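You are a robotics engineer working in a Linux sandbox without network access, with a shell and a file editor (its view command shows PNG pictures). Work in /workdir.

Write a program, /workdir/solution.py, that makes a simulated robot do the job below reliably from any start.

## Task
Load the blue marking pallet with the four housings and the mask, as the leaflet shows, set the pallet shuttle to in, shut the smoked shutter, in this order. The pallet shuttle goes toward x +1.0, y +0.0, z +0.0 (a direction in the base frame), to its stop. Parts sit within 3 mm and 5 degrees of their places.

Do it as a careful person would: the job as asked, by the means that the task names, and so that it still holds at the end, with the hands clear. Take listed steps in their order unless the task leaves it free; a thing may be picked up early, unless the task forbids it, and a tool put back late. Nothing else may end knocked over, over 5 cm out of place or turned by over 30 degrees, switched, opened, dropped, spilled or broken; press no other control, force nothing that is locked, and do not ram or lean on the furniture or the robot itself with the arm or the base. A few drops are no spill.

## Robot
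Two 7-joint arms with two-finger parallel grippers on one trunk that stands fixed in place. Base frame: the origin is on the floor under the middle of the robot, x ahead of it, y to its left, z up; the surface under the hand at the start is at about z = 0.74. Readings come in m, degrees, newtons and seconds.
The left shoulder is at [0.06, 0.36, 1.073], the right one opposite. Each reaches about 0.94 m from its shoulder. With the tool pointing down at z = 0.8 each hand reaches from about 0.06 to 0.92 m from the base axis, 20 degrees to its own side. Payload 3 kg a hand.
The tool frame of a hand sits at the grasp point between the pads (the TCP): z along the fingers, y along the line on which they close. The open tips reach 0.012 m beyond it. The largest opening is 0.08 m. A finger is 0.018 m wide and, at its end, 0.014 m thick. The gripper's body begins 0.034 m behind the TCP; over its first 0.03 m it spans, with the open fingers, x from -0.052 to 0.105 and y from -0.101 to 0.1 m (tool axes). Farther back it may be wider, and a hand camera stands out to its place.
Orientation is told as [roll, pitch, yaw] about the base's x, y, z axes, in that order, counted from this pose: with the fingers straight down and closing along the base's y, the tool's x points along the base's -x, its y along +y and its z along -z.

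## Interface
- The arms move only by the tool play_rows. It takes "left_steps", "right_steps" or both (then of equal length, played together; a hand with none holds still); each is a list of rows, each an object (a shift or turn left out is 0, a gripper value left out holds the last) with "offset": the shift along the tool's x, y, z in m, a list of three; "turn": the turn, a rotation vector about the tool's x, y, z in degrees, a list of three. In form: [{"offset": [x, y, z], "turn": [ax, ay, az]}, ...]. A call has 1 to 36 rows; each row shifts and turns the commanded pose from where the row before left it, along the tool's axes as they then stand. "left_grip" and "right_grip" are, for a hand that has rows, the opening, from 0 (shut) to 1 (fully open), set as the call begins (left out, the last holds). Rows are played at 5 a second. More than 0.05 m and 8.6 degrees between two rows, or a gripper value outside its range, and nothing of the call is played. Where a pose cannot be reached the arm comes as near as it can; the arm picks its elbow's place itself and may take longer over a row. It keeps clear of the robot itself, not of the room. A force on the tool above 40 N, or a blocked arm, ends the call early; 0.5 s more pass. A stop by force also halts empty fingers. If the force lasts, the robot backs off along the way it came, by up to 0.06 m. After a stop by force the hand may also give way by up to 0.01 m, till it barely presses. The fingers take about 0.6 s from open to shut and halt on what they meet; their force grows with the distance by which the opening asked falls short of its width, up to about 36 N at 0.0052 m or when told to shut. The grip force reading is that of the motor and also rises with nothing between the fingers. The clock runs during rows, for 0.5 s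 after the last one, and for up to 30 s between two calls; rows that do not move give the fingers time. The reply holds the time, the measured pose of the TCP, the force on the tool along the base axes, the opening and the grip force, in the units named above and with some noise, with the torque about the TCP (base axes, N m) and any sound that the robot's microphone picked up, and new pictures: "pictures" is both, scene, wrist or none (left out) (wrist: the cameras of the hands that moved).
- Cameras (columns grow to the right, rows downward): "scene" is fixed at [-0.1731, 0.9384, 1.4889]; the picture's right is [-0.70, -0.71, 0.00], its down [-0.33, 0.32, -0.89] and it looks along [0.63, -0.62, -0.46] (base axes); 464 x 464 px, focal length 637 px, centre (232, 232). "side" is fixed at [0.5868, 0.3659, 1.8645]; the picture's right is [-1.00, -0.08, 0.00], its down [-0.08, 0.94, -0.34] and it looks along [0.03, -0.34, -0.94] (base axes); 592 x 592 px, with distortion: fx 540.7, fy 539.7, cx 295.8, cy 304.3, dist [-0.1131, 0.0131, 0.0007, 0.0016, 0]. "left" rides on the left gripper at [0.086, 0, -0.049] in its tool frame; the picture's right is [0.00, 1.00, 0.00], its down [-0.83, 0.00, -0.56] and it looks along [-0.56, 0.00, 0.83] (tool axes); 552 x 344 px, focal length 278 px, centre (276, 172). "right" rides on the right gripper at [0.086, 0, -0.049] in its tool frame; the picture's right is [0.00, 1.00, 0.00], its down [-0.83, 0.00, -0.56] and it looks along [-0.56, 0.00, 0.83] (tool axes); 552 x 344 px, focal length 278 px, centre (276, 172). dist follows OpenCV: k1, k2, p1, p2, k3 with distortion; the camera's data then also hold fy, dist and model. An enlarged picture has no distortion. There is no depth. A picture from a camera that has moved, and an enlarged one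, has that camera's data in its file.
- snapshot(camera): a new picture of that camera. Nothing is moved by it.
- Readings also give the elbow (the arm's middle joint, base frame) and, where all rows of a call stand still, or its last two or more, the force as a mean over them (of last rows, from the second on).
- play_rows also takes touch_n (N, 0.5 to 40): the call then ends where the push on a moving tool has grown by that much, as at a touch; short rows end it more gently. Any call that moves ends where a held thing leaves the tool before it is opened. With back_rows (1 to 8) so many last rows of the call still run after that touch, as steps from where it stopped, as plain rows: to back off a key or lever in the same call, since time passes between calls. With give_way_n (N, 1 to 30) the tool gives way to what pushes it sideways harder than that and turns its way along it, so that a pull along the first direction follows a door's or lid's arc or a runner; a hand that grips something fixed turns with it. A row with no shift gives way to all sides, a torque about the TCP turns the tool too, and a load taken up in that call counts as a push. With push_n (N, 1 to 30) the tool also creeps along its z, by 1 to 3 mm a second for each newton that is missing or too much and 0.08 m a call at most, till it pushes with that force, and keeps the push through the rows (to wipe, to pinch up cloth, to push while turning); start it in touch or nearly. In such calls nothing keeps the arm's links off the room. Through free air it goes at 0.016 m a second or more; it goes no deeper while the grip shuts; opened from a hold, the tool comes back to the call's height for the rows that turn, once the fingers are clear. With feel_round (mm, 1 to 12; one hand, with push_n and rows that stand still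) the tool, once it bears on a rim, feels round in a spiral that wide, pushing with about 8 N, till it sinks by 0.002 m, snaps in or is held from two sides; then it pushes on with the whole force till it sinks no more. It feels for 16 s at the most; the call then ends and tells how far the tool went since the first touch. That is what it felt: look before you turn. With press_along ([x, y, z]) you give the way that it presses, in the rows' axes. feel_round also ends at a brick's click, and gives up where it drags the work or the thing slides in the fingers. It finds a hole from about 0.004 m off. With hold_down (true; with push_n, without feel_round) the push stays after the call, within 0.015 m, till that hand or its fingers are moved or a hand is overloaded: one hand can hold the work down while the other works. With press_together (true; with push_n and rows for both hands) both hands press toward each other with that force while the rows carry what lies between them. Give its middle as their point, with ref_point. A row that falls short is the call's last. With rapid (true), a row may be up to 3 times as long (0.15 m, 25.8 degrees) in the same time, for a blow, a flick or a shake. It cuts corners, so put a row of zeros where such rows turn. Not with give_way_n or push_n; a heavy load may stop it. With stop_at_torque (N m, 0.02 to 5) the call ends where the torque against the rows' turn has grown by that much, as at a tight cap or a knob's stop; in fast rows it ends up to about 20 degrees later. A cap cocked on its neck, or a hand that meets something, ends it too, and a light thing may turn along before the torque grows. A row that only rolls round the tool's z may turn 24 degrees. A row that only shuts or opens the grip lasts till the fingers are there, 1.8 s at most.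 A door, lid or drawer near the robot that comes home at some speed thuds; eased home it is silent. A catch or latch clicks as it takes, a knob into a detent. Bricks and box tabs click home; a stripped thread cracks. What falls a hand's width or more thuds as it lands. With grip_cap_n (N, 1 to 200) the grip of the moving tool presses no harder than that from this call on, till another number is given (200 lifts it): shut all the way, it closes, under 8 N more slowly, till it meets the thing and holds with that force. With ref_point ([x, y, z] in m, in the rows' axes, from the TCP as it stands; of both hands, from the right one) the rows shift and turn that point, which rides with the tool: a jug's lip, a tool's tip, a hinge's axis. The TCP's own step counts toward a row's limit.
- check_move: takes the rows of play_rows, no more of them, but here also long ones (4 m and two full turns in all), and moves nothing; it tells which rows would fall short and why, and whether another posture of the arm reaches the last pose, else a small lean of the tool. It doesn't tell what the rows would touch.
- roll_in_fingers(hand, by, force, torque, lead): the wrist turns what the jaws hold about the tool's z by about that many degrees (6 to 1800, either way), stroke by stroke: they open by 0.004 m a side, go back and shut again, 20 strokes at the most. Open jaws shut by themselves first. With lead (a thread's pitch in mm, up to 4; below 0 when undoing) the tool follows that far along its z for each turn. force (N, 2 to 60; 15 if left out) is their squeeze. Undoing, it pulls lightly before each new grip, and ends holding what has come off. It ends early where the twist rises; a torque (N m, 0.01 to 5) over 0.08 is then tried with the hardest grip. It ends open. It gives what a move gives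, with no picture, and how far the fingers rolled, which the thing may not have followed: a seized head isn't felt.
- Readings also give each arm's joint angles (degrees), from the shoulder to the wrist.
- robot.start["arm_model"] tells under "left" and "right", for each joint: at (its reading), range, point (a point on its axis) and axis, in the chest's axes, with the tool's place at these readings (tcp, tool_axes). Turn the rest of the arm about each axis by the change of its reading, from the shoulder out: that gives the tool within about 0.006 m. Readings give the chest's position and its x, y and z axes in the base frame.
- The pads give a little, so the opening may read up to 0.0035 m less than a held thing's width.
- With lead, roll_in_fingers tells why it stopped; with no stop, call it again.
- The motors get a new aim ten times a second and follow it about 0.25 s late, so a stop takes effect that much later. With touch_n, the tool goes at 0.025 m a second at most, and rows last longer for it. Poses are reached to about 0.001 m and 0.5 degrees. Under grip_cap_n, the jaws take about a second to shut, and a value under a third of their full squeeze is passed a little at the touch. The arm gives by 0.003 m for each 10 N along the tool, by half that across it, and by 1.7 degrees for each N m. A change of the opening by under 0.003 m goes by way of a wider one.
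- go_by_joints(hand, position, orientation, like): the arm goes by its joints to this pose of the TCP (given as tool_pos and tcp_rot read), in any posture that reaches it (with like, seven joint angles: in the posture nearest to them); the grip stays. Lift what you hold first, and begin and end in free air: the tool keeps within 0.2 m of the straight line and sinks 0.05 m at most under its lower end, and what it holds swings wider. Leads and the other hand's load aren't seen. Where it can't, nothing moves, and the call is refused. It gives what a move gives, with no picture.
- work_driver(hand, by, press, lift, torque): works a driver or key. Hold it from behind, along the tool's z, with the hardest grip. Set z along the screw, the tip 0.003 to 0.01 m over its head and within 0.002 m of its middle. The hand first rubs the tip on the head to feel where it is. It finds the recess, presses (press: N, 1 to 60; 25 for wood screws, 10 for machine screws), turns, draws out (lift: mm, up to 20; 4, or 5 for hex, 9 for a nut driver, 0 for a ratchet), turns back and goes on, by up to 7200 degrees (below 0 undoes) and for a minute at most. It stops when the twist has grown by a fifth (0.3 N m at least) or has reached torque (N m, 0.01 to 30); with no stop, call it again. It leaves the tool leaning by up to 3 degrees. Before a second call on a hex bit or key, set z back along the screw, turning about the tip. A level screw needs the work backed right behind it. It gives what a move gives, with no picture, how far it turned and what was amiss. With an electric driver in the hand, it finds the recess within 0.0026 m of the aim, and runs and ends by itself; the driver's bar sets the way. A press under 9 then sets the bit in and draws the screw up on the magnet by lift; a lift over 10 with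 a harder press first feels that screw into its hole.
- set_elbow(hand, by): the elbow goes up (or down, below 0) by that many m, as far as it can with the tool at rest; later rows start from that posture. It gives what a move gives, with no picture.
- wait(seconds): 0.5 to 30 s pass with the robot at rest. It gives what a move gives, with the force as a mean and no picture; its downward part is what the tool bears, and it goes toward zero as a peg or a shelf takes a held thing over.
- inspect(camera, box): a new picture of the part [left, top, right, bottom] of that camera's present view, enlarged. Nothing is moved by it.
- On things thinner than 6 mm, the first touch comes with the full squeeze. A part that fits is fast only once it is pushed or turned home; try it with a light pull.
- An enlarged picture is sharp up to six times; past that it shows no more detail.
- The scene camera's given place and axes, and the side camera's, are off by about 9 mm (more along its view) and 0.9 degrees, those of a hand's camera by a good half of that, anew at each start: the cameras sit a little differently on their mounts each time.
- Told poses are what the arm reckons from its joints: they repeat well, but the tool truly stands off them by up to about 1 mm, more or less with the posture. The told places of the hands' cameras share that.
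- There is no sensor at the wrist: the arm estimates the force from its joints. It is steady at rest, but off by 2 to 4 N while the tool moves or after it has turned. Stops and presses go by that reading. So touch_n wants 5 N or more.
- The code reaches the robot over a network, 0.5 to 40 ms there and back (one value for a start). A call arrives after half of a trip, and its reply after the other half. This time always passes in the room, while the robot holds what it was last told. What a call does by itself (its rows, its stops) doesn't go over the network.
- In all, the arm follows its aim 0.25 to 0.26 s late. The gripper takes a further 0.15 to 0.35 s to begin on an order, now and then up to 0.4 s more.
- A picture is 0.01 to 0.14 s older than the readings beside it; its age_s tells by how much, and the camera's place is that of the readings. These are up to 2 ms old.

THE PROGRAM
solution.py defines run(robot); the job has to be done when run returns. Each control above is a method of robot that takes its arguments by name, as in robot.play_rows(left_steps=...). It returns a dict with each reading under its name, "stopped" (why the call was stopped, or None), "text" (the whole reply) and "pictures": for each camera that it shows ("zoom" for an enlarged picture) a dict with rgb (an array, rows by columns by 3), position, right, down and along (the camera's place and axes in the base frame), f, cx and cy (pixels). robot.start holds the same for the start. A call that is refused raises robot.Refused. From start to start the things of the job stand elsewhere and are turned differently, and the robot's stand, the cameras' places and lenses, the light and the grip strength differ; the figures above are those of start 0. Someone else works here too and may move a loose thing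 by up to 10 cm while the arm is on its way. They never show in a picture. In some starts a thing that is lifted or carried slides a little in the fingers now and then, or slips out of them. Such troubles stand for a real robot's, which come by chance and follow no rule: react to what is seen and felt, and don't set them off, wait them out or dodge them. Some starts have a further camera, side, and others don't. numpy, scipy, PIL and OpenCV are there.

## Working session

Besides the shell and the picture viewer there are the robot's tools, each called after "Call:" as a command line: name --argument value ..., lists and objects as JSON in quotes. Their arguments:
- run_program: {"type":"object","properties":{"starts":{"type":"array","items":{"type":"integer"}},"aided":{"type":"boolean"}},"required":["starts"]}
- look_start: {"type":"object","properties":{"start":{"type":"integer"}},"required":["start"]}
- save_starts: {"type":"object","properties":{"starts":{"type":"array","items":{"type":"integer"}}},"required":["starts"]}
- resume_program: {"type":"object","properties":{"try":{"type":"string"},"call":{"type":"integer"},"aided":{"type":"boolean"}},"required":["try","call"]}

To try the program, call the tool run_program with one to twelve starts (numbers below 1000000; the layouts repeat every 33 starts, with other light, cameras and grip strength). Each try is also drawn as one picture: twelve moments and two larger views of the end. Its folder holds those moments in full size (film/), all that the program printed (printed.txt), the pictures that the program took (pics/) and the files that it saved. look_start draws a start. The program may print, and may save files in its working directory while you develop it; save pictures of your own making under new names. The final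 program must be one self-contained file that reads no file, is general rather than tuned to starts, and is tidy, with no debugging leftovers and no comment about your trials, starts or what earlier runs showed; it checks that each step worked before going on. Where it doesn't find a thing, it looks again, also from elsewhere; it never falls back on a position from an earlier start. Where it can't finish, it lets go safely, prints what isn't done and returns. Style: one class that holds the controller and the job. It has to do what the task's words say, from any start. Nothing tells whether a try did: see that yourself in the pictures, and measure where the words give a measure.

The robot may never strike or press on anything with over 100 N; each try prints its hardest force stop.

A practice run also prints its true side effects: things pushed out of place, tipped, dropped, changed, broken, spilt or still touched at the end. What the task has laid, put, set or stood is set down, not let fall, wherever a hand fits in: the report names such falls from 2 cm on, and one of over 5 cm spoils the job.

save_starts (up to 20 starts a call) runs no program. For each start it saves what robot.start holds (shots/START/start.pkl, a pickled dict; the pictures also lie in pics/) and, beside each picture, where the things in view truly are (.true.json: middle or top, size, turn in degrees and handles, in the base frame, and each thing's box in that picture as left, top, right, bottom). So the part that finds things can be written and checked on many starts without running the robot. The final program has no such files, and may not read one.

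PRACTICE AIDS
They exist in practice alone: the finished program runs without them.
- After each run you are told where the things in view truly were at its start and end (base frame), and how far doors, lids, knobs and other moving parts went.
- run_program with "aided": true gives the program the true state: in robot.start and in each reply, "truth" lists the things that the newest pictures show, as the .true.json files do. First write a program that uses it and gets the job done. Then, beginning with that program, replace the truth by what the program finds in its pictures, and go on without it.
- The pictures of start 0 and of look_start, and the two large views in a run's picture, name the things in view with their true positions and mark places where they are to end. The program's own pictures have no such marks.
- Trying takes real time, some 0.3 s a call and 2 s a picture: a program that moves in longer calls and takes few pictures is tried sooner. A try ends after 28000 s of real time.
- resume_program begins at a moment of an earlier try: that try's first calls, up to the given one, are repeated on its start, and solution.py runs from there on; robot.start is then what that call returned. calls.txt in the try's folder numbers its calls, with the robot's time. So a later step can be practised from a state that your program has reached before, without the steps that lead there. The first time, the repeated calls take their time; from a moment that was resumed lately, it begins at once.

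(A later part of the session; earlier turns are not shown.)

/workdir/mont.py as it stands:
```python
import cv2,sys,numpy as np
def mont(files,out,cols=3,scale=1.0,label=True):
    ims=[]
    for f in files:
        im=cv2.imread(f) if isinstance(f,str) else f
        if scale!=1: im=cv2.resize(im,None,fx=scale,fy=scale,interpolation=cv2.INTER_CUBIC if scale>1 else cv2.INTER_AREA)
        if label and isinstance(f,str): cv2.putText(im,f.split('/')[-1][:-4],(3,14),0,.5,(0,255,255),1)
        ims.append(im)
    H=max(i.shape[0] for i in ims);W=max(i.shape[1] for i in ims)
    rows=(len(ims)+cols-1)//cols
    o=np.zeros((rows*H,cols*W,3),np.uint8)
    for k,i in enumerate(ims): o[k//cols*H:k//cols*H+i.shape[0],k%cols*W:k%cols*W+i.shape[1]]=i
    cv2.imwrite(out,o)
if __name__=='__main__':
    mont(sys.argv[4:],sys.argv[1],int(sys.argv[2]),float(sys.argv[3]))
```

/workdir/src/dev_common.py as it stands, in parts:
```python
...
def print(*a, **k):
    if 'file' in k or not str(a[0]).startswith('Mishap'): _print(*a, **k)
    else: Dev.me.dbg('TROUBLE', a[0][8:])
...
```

Call:
run_program --starts '[200,201,202,203,204,205,206,207,208,209,210,211]'

```text
start 200: the program ran to its end; ended at 312 s after 197 calls; force stops 0; side effects: none; picture: runs/038_start200/film.png
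truly, at the start (base frame, m): sensor housing middle [0.348, 0.22, 0.751], turned 111.0 degrees; sensor housing middle [0.436, -0.233, 0.751], turned 135.0 degrees; sensor housing middle [0.559, 0.395, 0.751], turned 165.0 degrees; sensor housing middle [0.46, -0.168, 0.751], turned 65.0 degrees; marking mask middle [0.651, 0.256, 0.751], turned -26.0 degrees; pallet shuttle middle [0.473, 0.04, 0.763], slid to 0.0 (shut 0.0, open 0.195); smoked shutter middle [0.618, 0.04, 0.894], slid to 0.0846 (shut 0.0, open 0.085); leaflet middle [0.833, -0.318, 0.873], turned -91.0 degrees; marking pallet middle [0.485, 0.04, 0.785], turned -90.0 degrees
truly, at the end (base frame, m): sensor housing middle [0.68, 0.088, 0.782], turned 90.0 degrees; sensor housing middle [0.68, 0.057, 0.782], turned 90.0 degrees; sensor housing middle [0.68, 0.023, 0.782], turned 90.0 degrees; sensor housing middle [0.68, -0.008, 0.782], turned 90.0 degrees; marking mask middle [0.681, 0.04, 0.804], turned 90.0 degrees; pallet shuttle middle [0.668, 0.04, 0.763], slid to 0.195 (shut 0.0, open 0.195); smoked shutter middle [0.618, 0.04, 0.81], slid to -0.0 (shut 0.0, open 0.085)
truly, parts that move: pallet shuttle slides from 0 (shut) to 195 (open) mm: 0 at the start, 0 to 195 on the way, 195 at the end; smoked shutter slides from 0 (shut) to 85 (open) mm: 84.6 at the start, -0 to 84.6 on the way, -0 at the end
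Done: the pallet is loaded, the shuttle is in and the shutter is shut.

start 201: the program ran to its end; ended at 363 s after 222 calls; force stops 0; side effects: none; picture: runs/038_start201/film.png
truly, at the start (base frame, m): sensor housing middle [0.312, 0.155, 0.751], turned 102.0 degrees; sensor housing middle [0.496, -0.203, 0.751], turned 46.0 degrees; sensor housing middle [0.714, 0.199, 0.751], turned 162.0 degrees; sensor housing middle [0.433, -0.23, 0.751], turned 106.0 degrees; marking mask middle [0.496, 0.353, 0.751], turned 130.0 degrees; pallet shuttle middle [0.423, -0.01, 0.763], slid to 0.0 (shut 0.0, open 0.195); smoked shutter middle [0.568, -0.01, 0.894], slid to 0.0846 (shut 0.0, open 0.085); marking pallet middle [0.435, -0.01, 0.785], turned -90.0 degrees; leaflet middle [0.715, -0.375, 0.873], turned -94.0 degrees
truly, at the end (base frame, m): sensor housing middle [0.63, 0.038, 0.782], turned 91.0 degrees; sensor housing middle [0.63, 0.008, 0.782], turned 90.0 degrees; sensor housing middle [0.631, -0.027, 0.782], turned -90.0 degrees; sensor housing middle [0.631, -0.058, 0.782], turned 90.0 degrees; marking mask middle [0.631, -0.01, 0.804], turned 90.0 degrees; pallet shuttle middle [0.618, -0.01, 0.763], slid to 0.195 (shut 0.0, open 0.195); smoked shutter middle [0.568, -0.01, 0.81], slid to -0.0 (shut 0.0, open 0.085)
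truly, parts that move: pallet shuttle slides from 0 (shut) to 195 (open) mm: 0 at the start, 0 to 195 on the way, 195 at the end; smoked shutter slides from 0 (shut) to 85 (open) mm: 84.6 at the start, -0 to 84.6 on the way, -0 at the end
Done: the pallet is loaded, the shuttle is in and the shutter is shut.

start 202: the program ran to its end; ended at 322 s after 202 calls; force stops 0; side effects: none; picture: runs/038_start202/film.png
truly, at the start (base frame, m): sensor housing middle [0.38, 0.087, 0.751], turned 59.0 degrees; sensor housing middle [0.38, -0.091, 0.751], turned 40.0 degrees; sensor housing middle [0.612, 0.375, 0.751], turned -162.0 degrees; sensor housing middle [0.631, -0.221, 0.751], turned -175.0 degrees; marking mask middle [0.528, 0.216, 0.751], turned 23.0 degrees; pallet shuttle middle [0.523, -0.01, 0.763], slid to 0.0 (shut 0.0, open 0.195); smoked shutter middle [0.668, -0.01, 0.894], slid to 0.0846 (shut 0.0, open 0.085); marking pallet middle [0.535, -0.01, 0.785], turned -90.0 degrees
truly, at the end (base frame, m): sensor housing middle [0.731, 0.038, 0.782], turned 90.0 degrees; sensor housing middle [0.731, 0.008, 0.782], turned 90.0 degrees; sensor housing middle [0.73, -0.026, 0.782], turned -90.0 degrees; sensor housing middle [0.73, -0.057, 0.782], turned -90.0 degrees; marking mask middle [0.731, -0.01, 0.804], turned 90.0 degrees; pallet shuttle middle [0.718, -0.01, 0.763], slid to 0.195 (shut 0.0, open 0.195); smoked shutter middle [0.668, -0.01, 0.81], slid to -0.0 (shut 0.0, open 0.085)
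truly, parts that move: pallet shuttle slides from 0 (shut) to 195 (open) mm: 0 at the start, 0 to 195 on the way, 195 at the end; smoked shutter slides from 0 (shut) to 85 (open) mm: 84.6 at the start, -0 to 84.6 on the way, -0 at the end
Done: the pallet is loaded, the shuttle is in and the shutter is shut.

start 203: the program ran to its end; ended at 322 s after 205 calls; force stops 0; side effects: none; picture: runs/038_start203/film.png
truly, at the start (base frame, m): sensor housing middle [0.523, 0.266, 0.751], turned 75.0 degrees; sensor housing middle [0.572, -0.245, 0.751], turned -167.0 degrees; sensor housing middle [0.475, 0.322, 0.751], turned 68.0 degrees; sensor housing middle [0.496, -0.1, 0.751], turned 19.0 degrees; marking mask middle [0.634, 0.319, 0.751], turned -87.0 degrees; pallet shuttle middle [0.523, 0.09, 0.763], slid to 0.0 (shut 0.0, open 0.195); smoked shutter middle [0.668, 0.09, 0.894], slid to 0.0846 (shut 0.0, open 0.085); marking pallet middle [0.535, 0.09, 0.785], turned -90.0 degrees; leaflet middle [0.796, -0.282, 0.873], turned -90.0 degrees
truly, at the end (base frame, m): sensor housing middle [0.73, 0.138, 0.782], turned 90.0 degrees; sensor housing middle [0.73, 0.107, 0.782], turned -90.0 degrees; sensor housing middle [0.73, 0.073, 0.782], turned 90.0 degrees; sensor housing middle [0.73, 0.042, 0.782], turned 90.0 degrees; marking mask middle [0.731, 0.09, 0.804], turned -90.0 degrees; pallet shuttle middle [0.718, 0.09, 0.763], slid to 0.1949 (shut 0.0, open 0.195); smoked shutter middle [0.668, 0.09, 0.81], slid to -0.0 (shut 0.0, open 0.085); reflector box middle [0.507, -0.728, 0.751], turned -85.0 degrees
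truly, parts that move: pallet shuttle slides from 0 (shut) to 195 (open) mm: 0 at the start, 0 to 194.9 on the way, 194.9 at the end; smoked shutter slides from 0 (shut) to 85 (open) mm: 84.6 at the start, -0 to 84.6 on the way, -0 at the end
Done: the pallet is loaded, the shuttle is in and the shutter is shut.

start 204: the program ran to its end; ended at 377 s after 242 calls; force stops 0; side effects: none; picture: runs/038_start204/film.png
truly, at the start (base frame, m): sensor housing middle [0.639, 0.282, 0.751], turned -43.0 degrees; sensor housing middle [0.475, -0.052, 0.751], turned 23.0 degrees; sensor housing middle [0.489, 0.074, 0.751], turned 135.0 degrees; sensor housing middle [0.606, -0.223, 0.751], turned -158.0 degrees; marking mask middle [0.711, 0.177, 0.751], turned -172.0 degrees; pallet shuttle middle [0.623, -0.01, 0.763], slid to 0.0 (shut 0.0, open 0.195); smoked shutter middle [0.768, -0.01, 0.894], slid to 0.0846 (shut 0.0, open 0.085); marking pallet middle [0.635, -0.01, 0.785], turned -90.0 degrees
truly, at the end (base frame, m): sensor housing middle [0.831, 0.039, 0.782], turned -90.0 degrees; sensor housing middle [0.83, 0.007, 0.782], turned -90.0 degrees; sensor housing middle [0.83, -0.027, 0.782], turned 90.0 degrees; sensor housing middle [0.83, -0.057, 0.782], turned -90.0 degrees; marking mask middle [0.83, -0.01, 0.804], turned -90.0 degrees; pallet shuttle middle [0.818, -0.01, 0.763], slid to 0.195 (shut 0.0, open 0.195); smoked shutter middle [0.768, -0.01, 0.81], slid to -0.0 (shut 0.0, open 0.085)
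truly, parts that move: pallet shuttle slides from 0 (shut) to 195 (open) mm: 0 at the start, 0 to 195 on the way, 195 at the end; smoked shutter slides from 0 (shut) to 85 (open) mm: 84.6 at the start, -0 to 84.6 on the way, -0 at the end
Mishap: the gold housing slipped out of the fingers.
Done: the pallet is loaded, the shuttle is in and the shutter is shut.

start 205: the program ran to its end; ended at 325 s after 209 calls; force stops 0; side effects: none; picture: runs/038_start205/film.png
truly, at the start (base frame, m): sensor housing middle [0.577, 0.351, 0.751], turned -54.0 degrees; sensor housing middle [0.481, -0.026, 0.751], turned 127.0 degrees; sensor housing middle [0.493, 0.225, 0.751], turned -145.0 degrees; sensor housing middle [0.618, -0.093, 0.751], turned 81.0 degrees; marking mask middle [0.767, 0.317, 0.751], turned -21.0 degrees; pallet shuttle middle [0.623, 0.09, 0.763], slid to 0.0 (shut 0.0, open 0.195); smoked shutter middle [0.768, 0.09, 0.894], slid to 0.0846 (shut 0.0, open 0.085); marking pallet middle [0.635, 0.09, 0.785], turned -90.0 degrees; leaflet middle [0.93, -0.261, 0.873], turned -82.0 degrees
truly, at the end (base frame, m): sensor housing middle [0.829, 0.138, 0.782], turned -90.0 degrees; sensor housing middle [0.83, 0.107, 0.782], turned 90.0 degrees; sensor housing middle [0.83, 0.073, 0.782], turned -90.0 degrees; sensor housing middle [0.83, 0.042, 0.782], turned 90.0 degrees; marking mask middle [0.83, 0.09, 0.804], turned -90.0 degrees; pallet shuttle middle [0.818, 0.09, 0.763], slid to 0.195 (shut 0.0, open 0.195); smoked shutter middle [0.768, 0.09, 0.81], slid to -0.0 (shut 0.0, open 0.085)
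truly, parts that move: pallet shuttle slides from 0 (shut) to 195 (open) mm: 0 at the start, 0 to 195 on the way, 195 at the end; smoked shutter slides from 0 (shut) to 85 (open) mm: 84.6 at the start, -0 to 84.6 on the way, -0 at the end
Done: the pallet is loaded, the shuttle is in and the shutter is shut.

start 206: the program ran to its end; ended at 316 s after 207 calls; force stops 0; side effects: none; picture: runs/038_start206/film.png
truly, at the start (base frame, m): sensor housing middle [0.58, 0.164, 0.751], turned 152.0 degrees; sensor housing middle [0.718, 0.217, 0.751], turned 97.0 degrees; sensor housing middle [0.599, 0.311, 0.751], turned 27.0 degrees; sensor housing middle [0.608, -0.177, 0.751], turned -154.0 degrees; marking mask middle [0.862, 0.386, 0.751], turned 149.0 degrees; pallet shuttle middle [0.723, 0.04, 0.763], slid to 0.0 (shut 0.0, open 0.195); smoked shutter middle [0.868, 0.04, 0.894], slid to 0.0846 (shut 0.0, open 0.085); marking pallet middle [0.735, 0.04, 0.785], turned -90.0 degrees
truly, at the end (base frame, m): sensor housing middle [0.93, 0.088, 0.782], turned 90.0 degrees; sensor housing middle [0.93, 0.057, 0.782], turned 90.0 degrees; sensor housing middle [0.93, 0.023, 0.782], turned 90.0 degrees; marking mask middle [0.93, 0.04, 0.804], turned 90.0 degrees; pallet shuttle middle [0.918, 0.04, 0.763], slid to 0.195 (shut 0.0, open 0.195); smoked shutter middle [0.868, 0.04, 0.81], slid to -0.0 (shut 0.0, open 0.085)
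truly, parts that move: pallet shuttle slides from 0 (shut) to 195 (open) mm: 0 at the start, 0 to 195 on the way, 195 at the end; smoked shutter slides from 0 (shut) to 85 (open) mm: 84.6 at the start, -0 to 84.6 on the way, -0 at the end
Done: the pallet is loaded, the shuttle is in and the shutter is shut.

start 207: the program ran to its end; ended at 338 s after 213 calls; force stops 0; side effects: none; picture: runs/038_start207/film.png
truly, at the start (base frame, m): sensor housing middle [0.518, 0.235, 0.751], turned -35.0 degrees; sensor housing middle [0.659, -0.221, 0.751], turned 112.0 degrees; sensor housing middle [0.585, 0.243, 0.751], turned 145.0 degrees; sensor housing middle [0.495, -0.256, 0.751], turned 137.0 degrees; marking mask middle [0.773, 0.226, 0.751], turned -14.0 degrees; pallet shuttle middle [0.623, -0.01, 0.763], slid to 0.0 (shut 0.0, open 0.195); smoked shutter middle [0.768, -0.01, 0.894], slid to 0.0846 (shut 0.0, open 0.085); marking pallet middle [0.635, -0.01, 0.785], turned -90.0 degrees; leaflet middle [0.865, -0.374, 0.873], turned -94.0 degrees
truly, at the end (base frame, m): sensor housing middle [0.83, 0.038, 0.782], turned -90.0 degrees; sensor housing middle [0.83, 0.007, 0.782], turned 90.0 degrees; sensor housing middle [0.83, -0.027, 0.782], turned 90.0 degrees; sensor housing middle [0.83, -0.058, 0.782], turned 90.0 degrees; marking mask middle [0.83, -0.01, 0.804], turned -90.0 degrees; pallet shuttle middle [0.818, -0.01, 0.763], slid to 0.195 (shut 0.0, open 0.195); smoked shutter middle [0.768, -0.01, 0.81], slid to -0.0 (shut 0.0, open 0.085)
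truly, parts that move: pallet shuttle slides from 0 (shut) to 195 (open) mm: 0 at the start, 0 to 195 on the way, 195 at the end; smoked shutter slides from 0 (shut) to 85 (open) mm: 84.6 at the start, -0 to 84.7 on the way, -0 at the end
Mishap: the gold housing is not where it was seen.
Done: the pallet is loaded, the shuttle is in and the shutter is shut.

start 208: the program ran to its end; ended at 955 s after 616 calls; force stops 0; side effects: none; picture: runs/038_start208/film.png
truly, at the start (base frame, m): sensor housing middle [0.714, 0.228, 0.751], turned -4.0 degrees; sensor housing middle [0.601, 0.041, 0.751], turned -94.0 degrees; sensor housing middle [0.792, 0.212, 0.751], turned 150.0 degrees; sensor housing middle [0.725, -0.197, 0.751], turned 13.0 degrees; marking mask middle [0.832, 0.323, 0.751], turned 20.0 degrees; pallet shuttle middle [0.723, -0.01, 0.763], slid to 0.0 (shut 0.0, open 0.195); smoked shutter middle [0.868, -0.01, 0.894], slid to 0.0846 (shut 0.0, open 0.085)
truly, at the end (base frame, m): sensor housing middle [0.93, 0.038, 0.782], turned -90.0 degrees; sensor housing middle [0.93, 0.007, 0.782], turned -89.0 degrees; sensor housing middle [0.93, -0.027, 0.782], turned 90.0 degrees; sensor housing middle [0.93, -0.058, 0.782], turned 90.0 degrees; marking mask middle [0.931, -0.01, 0.804], turned 90.0 degrees; pallet shuttle middle [0.918, -0.01, 0.763], slid to 0.195 (shut 0.0, open 0.195); smoked shutter middle [0.868, -0.01, 0.81], slid to -0.0 (shut 0.0, open 0.085)
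truly, parts that move: pallet shuttle slides from 0 (shut) to 195 (open) mm: 0 at the start, 0 to 195 on the way, 195 at the end; smoked shutter slides from 0 (shut) to 85 (open) mm: 84.6 at the start, -0 to 84.6 on the way, -0 at the end
Mishap: the silver housing is not where it was seen.
Mishap: the gold housing slipped out of the fingers.
Mishap: the gold housing slipped out of the fingers.
Mishap: the gold housing slipped out of the fingers.
Mishap: the gold housing slipped out of the fingers.
Mishap: the gold housing slipped out of the fingers.
Mishap: the gold housing slipped out of the fingers.
Mishap: the mask slipped out of the fingers.
Done: the pallet is loaded, the shuttle is in and the shutter is shut.

start 209: the program ran to its end; ended at 307 s after 189 calls; force stops 0; side effects: none; picture: runs/038_start209/film.png
truly, at the start (base frame, m): sensor housing middle [0.574, 0.026, 0.751], turned 144.0 degrees; sensor housing middle [0.629, -0.294, 0.751], turned 86.0 degrees; sensor housing middle [0.671, 0.165, 0.751], turned -137.0 degrees; sensor housing middle [0.702, -0.231, 0.751], turned -66.0 degrees; marking mask middle [0.693, 0.318, 0.751], turned -122.0 degrees; pallet shuttle middle [0.723, -0.01, 0.763], slid to 0.0 (shut 0.0, open 0.195); smoked shutter middle [0.868, -0.01, 0.894], slid to 0.0846 (shut 0.0, open 0.085); marking pallet middle [0.735, -0.01, 0.785], turned -90.0 degrees
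truly, at the end (base frame, m): sensor housing middle [0.93, 0.038, 0.782], turned 90.0 degrees; sensor housing middle [0.93, 0.007, 0.782], turned 90.0 degrees; sensor housing middle [0.93, -0.027, 0.782], turned -90.0 degrees; sensor housing middle [0.93, -0.058, 0.782], turned -90.0 degrees; marking mask middle [0.93, -0.01, 0.804], turned -90.0 degrees; pallet shuttle middle [0.918, -0.01, 0.763], slid to 0.195 (shut 0.0, open 0.195); smoked shutter middle [0.868, -0.01, 0.81], slid to -0.0 (shut 0.0, open 0.085)
truly, parts that move: pallet shuttle slides from 0 (shut) to 195 (open) mm: 0 at the start, 0 to 195 on the way, 195 at the end; smoked shutter slides from 0 (shut) to 85 (open) mm: 84.6 at the start, -0 to 84.6 on the way, -0 at the end
Done: the pallet is loaded, the shuttle is in and the shutter is shut.

start 210: the program ran to its end; ended at 1050 s after 670 calls; force stops 0; side effects: none; picture: runs/038_start210/film.png
truly, at the start (base frame, m): sensor housing middle [0.635, 0.27, 0.751], turned 17.0 degrees; sensor housing middle [0.543, -0.15, 0.751], turned -123.0 degrees; sensor housing middle [0.84, 0.237, 0.751], turned 94.0 degrees; sensor housing middle [0.744, -0.152, 0.751], turned -10.0 degrees; marking mask middle [0.659, 0.42, 0.751], turned 150.0 degrees; pallet shuttle middle [0.673, 0.04, 0.763], slid to 0.0 (shut 0.0, open 0.195); smoked shutter middle [0.818, 0.04, 0.894], slid to 0.0846 (shut 0.0, open 0.085); marking pallet middle [0.685, 0.04, 0.785], turned -90.0 degrees; leaflet middle [0.942, -0.314, 0.873], turned -85.0 degrees
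truly, at the end (base frame, m): sensor housing middle [0.881, 0.088, 0.782], turned 90.0 degrees; sensor housing middle [0.88, 0.057, 0.782], turned 91.0 degrees; sensor housing middle [0.881, 0.023, 0.782], turned 90.0 degrees; sensor housing middle [0.881, -0.008, 0.782], turned -90.0 degrees; marking mask middle [0.881, 0.04, 0.804], turned 90.0 degrees; pallet shuttle middle [0.868, 0.04, 0.763], slid to 0.195 (shut 0.0, open 0.195); smoked shutter middle [0.818, 0.04, 0.81], slid to -0.0 (shut 0.0, open 0.085)
truly, parts that move: pallet shuttle slides from 0 (shut) to 195 (open) mm: 0 at the start, 0 to 195 on the way, 195 at the end; smoked shutter slides from 0 (shut) to 85 (open) mm: 84.6 at the start, -0 to 84.9 on the way, -0 at the end
Mishap: the silver housing slipped out of the fingers.
Mishap: the silver housing does not go into its place.
Mishap: the silver housing does not go into its place.
Mishap: the silver housing slipped out of the fingers.
Mishap: the silver housing is nowhere to be seen.
Mishap: the silver housing is nowhere to be seen.
Mishap: the silver housing slipped out of the fingers.
Mishap: the silver housing slipped out of the fingers.
Mishap: the mask slipped out of the fingers.
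Done: the pallet is loaded, the shuttle is in and the shutter is shut.

start 211: the program ran to its end; ended at 310 s after 194 calls; force stops 0; side effects: none; picture: runs/038_start211/film.png
truly, at the start (base frame, m): sensor housing middle [0.694, 0.157, 0.751], turned 62.0 degrees; sensor housing middle [0.614, -0.256, 0.751], turned 48.0 degrees; sensor housing middle [0.541, 0.154, 0.751], turned 90.0 degrees; sensor housing middle [0.688, -0.232, 0.751], turned -112.0 degrees; marking mask middle [0.608, 0.391, 0.751], turned 173.0 degrees; pallet shuttle middle [0.673, -0.01, 0.763], slid to 0.0 (shut 0.0, open 0.195); smoked shutter middle [0.818, -0.01, 0.894], slid to 0.0846 (shut 0.0, open 0.085); marking pallet middle [0.685, -0.01, 0.785], turned -90.0 degrees
truly, at the end (base frame, m): sensor housing middle [0.881, 0.038, 0.782], turned 90.0 degrees; sensor housing middle [0.881, 0.007, 0.782], turned 90.0 degrees; sensor housing middle [0.88, -0.027, 0.782], turned 90.0 degrees; sensor housing middle [0.881, -0.058, 0.782], turned -90.0 degrees; marking mask middle [0.881, -0.01, 0.804], turned 90.0 degrees; pallet shuttle middle [0.868, -0.01, 0.763], slid to 0.195 (shut 0.0, open 0.195); smoked shutter middle [0.818, -0.01, 0.81], slid to -0.0 (shut 0.0, open 0.085)
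truly, parts that move: pallet shuttle slides from 0 (shut) to 195 (open) mm: 0 at the start, 0 to 195 on the way, 195 at the end; smoked shutter slides from 0 (shut) to 85 (open) mm: 84.6 at the start, -0 to 84.6 on the way, -0 at the end
Done: the pallet is loaded, the shuttle is in and the shutter is shut.
```

```bash
cd /workdir && python - <<'E'
import glob
from mont import mont
fs=[sorted(glob.glob(f'runs/038_start{s}/pics/*_zoom.png'))[-2] for s in range(200,212)]
print(fs)
mont(fs,'v/a.png',4,0.6)
E
ls runs/038_start206 runs/038_start206/film; cat runs/038_start210/printed.txt; cat runs/038_start208/printed.txt
```

```text
['runs/038_start200/pics/209_zoom.png', 'runs/038_start201/pics/240_zoom.png', 'runs/038_start202/pics/223_zoom.png', 'runs/038_start203/pics/220_zoom.png', 'runs/038_start204/pics/259_zoom.png', 'runs/038_start205/pics/226_zoom.png', 'runs/038_start206/pics/224_zoom.png', 'runs/038_start207/pics/230_zoom.png', 'runs/038_start208/pics/655_zoom.png', 'runs/038_start209/pics/204_zoom.png', 'runs/038_start210/pics/709_zoom.png', 'runs/038_start211/pics/210_zoom.png']
runs/038_start206:
calls.txt
film
film.png
pics
printed.txt
solution.py

runs/038_start206/film:
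00_0s.png
01_19s.png
02_45s.png
03_65s.png
04_85s.png
05_103s.png
06_131s.png
07_159s.png
08_188s.png
09_222s.png
10_279s.png
11_316s.png
Mishap: the silver housing slipped out of the fingers.
Mishap: the silver housing does not go into its place.
Mishap: the silver housing does not go into its place.
Mishap: the silver housing slipped out of the fingers.
Mishap: the silver housing is nowhere to be seen.
Mishap: the silver housing is nowhere to be seen.
Mishap: the silver housing slipped out of the fingers.
Mishap: the silver housing slipped out of the fingers.
Mishap: the mask slipped out of the fingers.
Done: the pallet is loaded, the shuttle is in and the shutter is shut.
Mishap: the silver housing is not where it was seen.
Mishap: the gold housing slipped out of the fingers.
Mishap: the gold housing slipped out of the fingers.
Mishap: the gold housing slipped out of the fingers.
Mishap: the gold housing slipped out of the fingers.
Mishap: the gold housing slipped out of the fingers.
Mishap: the gold housing slipped out of the fingers.
Mishap: the mask slipped out of the fingers.
Done: the pallet is loaded, the shuttle is in and the shutter is shut.
```

View /workdir/v/a.png

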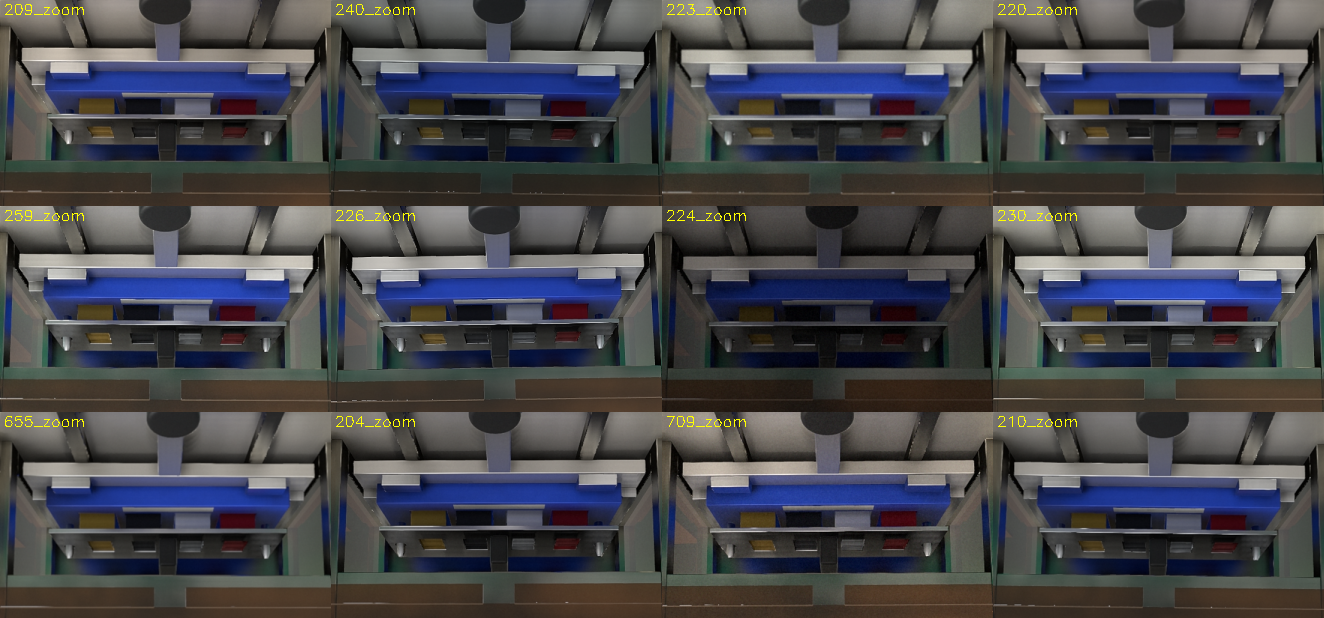

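View /workdir/runs/038_start208/film.png

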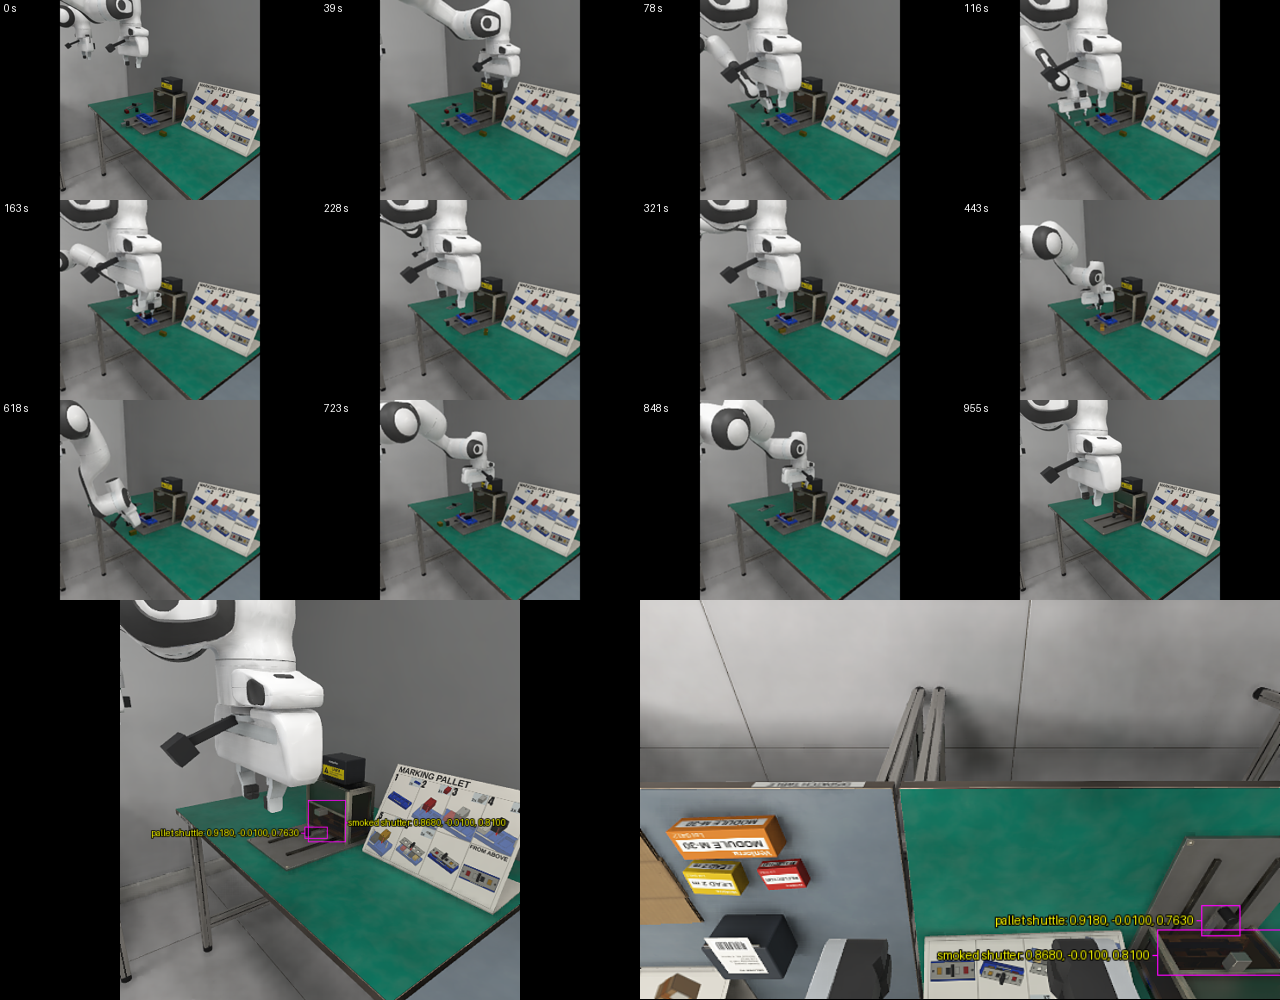

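View /workdir/runs/038_start210/film.png

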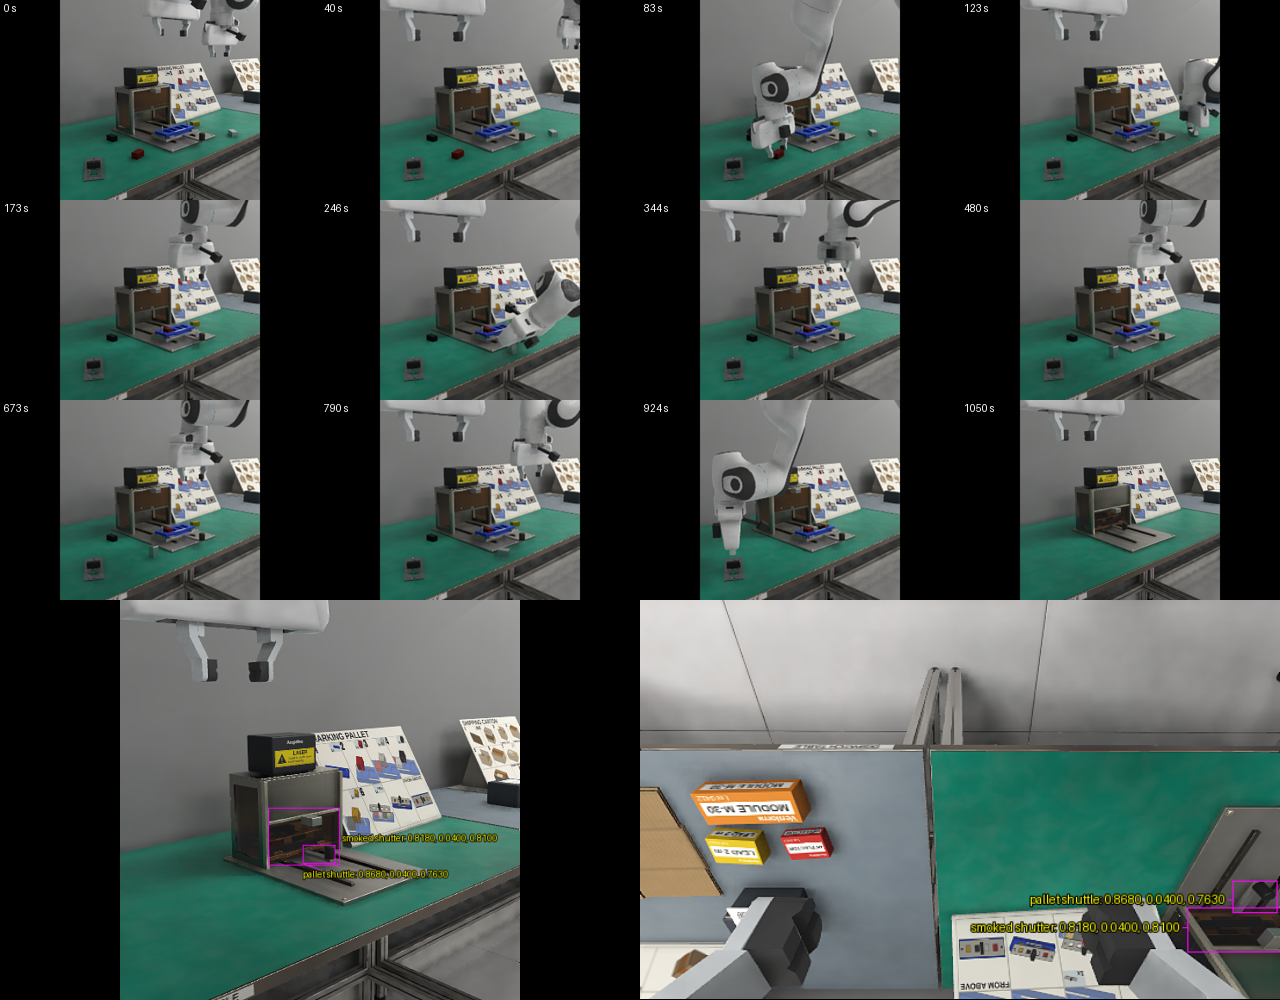

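```bash
cd /workdir && head -20 runs/038_start208/calls.txt | cut -c1-220; grep -n -i 'stop\|left the\|thud' runs/038_start208/calls.txt | cut -c1-260 | head -30; ls src; wc -l src/*
```

```text
1 3.0 s play_rows
2 4.1 s play_rows
3 5.1 s wait
4 7.7 s play_rows
5 8.8 s play_rows
6 9.8 s wait
7 12.7 s play_rows
8 12.7 s snapshot
9 16.2 s play_rows
10 16.2 s inspect
11 19.7 s play_rows
12 20.7 s set_elbow
13 20.7 s inspect
14 24.2 s play_rows
15 24.3 s inspect
16 27.0 s play_rows
17 27.0 s snapshot
18 27.2 s inspect
19 27.4 s inspect
20 27.7 s inspect
00_head.py
10_geom.py
20_motion.py
30_vision.py
40_station.py
50_parts.py
55_search.py
60_plan.py
70_handle.py
75_slide.py
80_job.py
dev_collect.py
dev_common.py
dev_cont.py
dev_drag.py
dev_drops.py
dev_elbow.py
dev_fumble.py
dev_fumble2.py
dev_job.py
dev_load.py
dev_resume.py
   128 src/00_head.py
   189 src/10_geom.py
   224 src/20_motion.py
   205 src/30_vision.py
    49 src/40_station.py
    79 src/50_parts.py
   163 src/55_search.py
   181 src/60_plan.py
   132 src/70_handle.py
   117 src/75_slide.py
    55 src/80_job.py
    10 src/dev_collect.py
    78 src/dev_common.py
    12 src/dev_cont.py
    22 src/dev_drag.py
    58 src/dev_drops.py
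    21 src/dev_elbow.py
    28 src/dev_fumble.py
    37 src/dev_fumble2.py
     7 src/dev_job.py
    28 src/dev_load.py
    19 src/dev_resume.py
  1842 total
```

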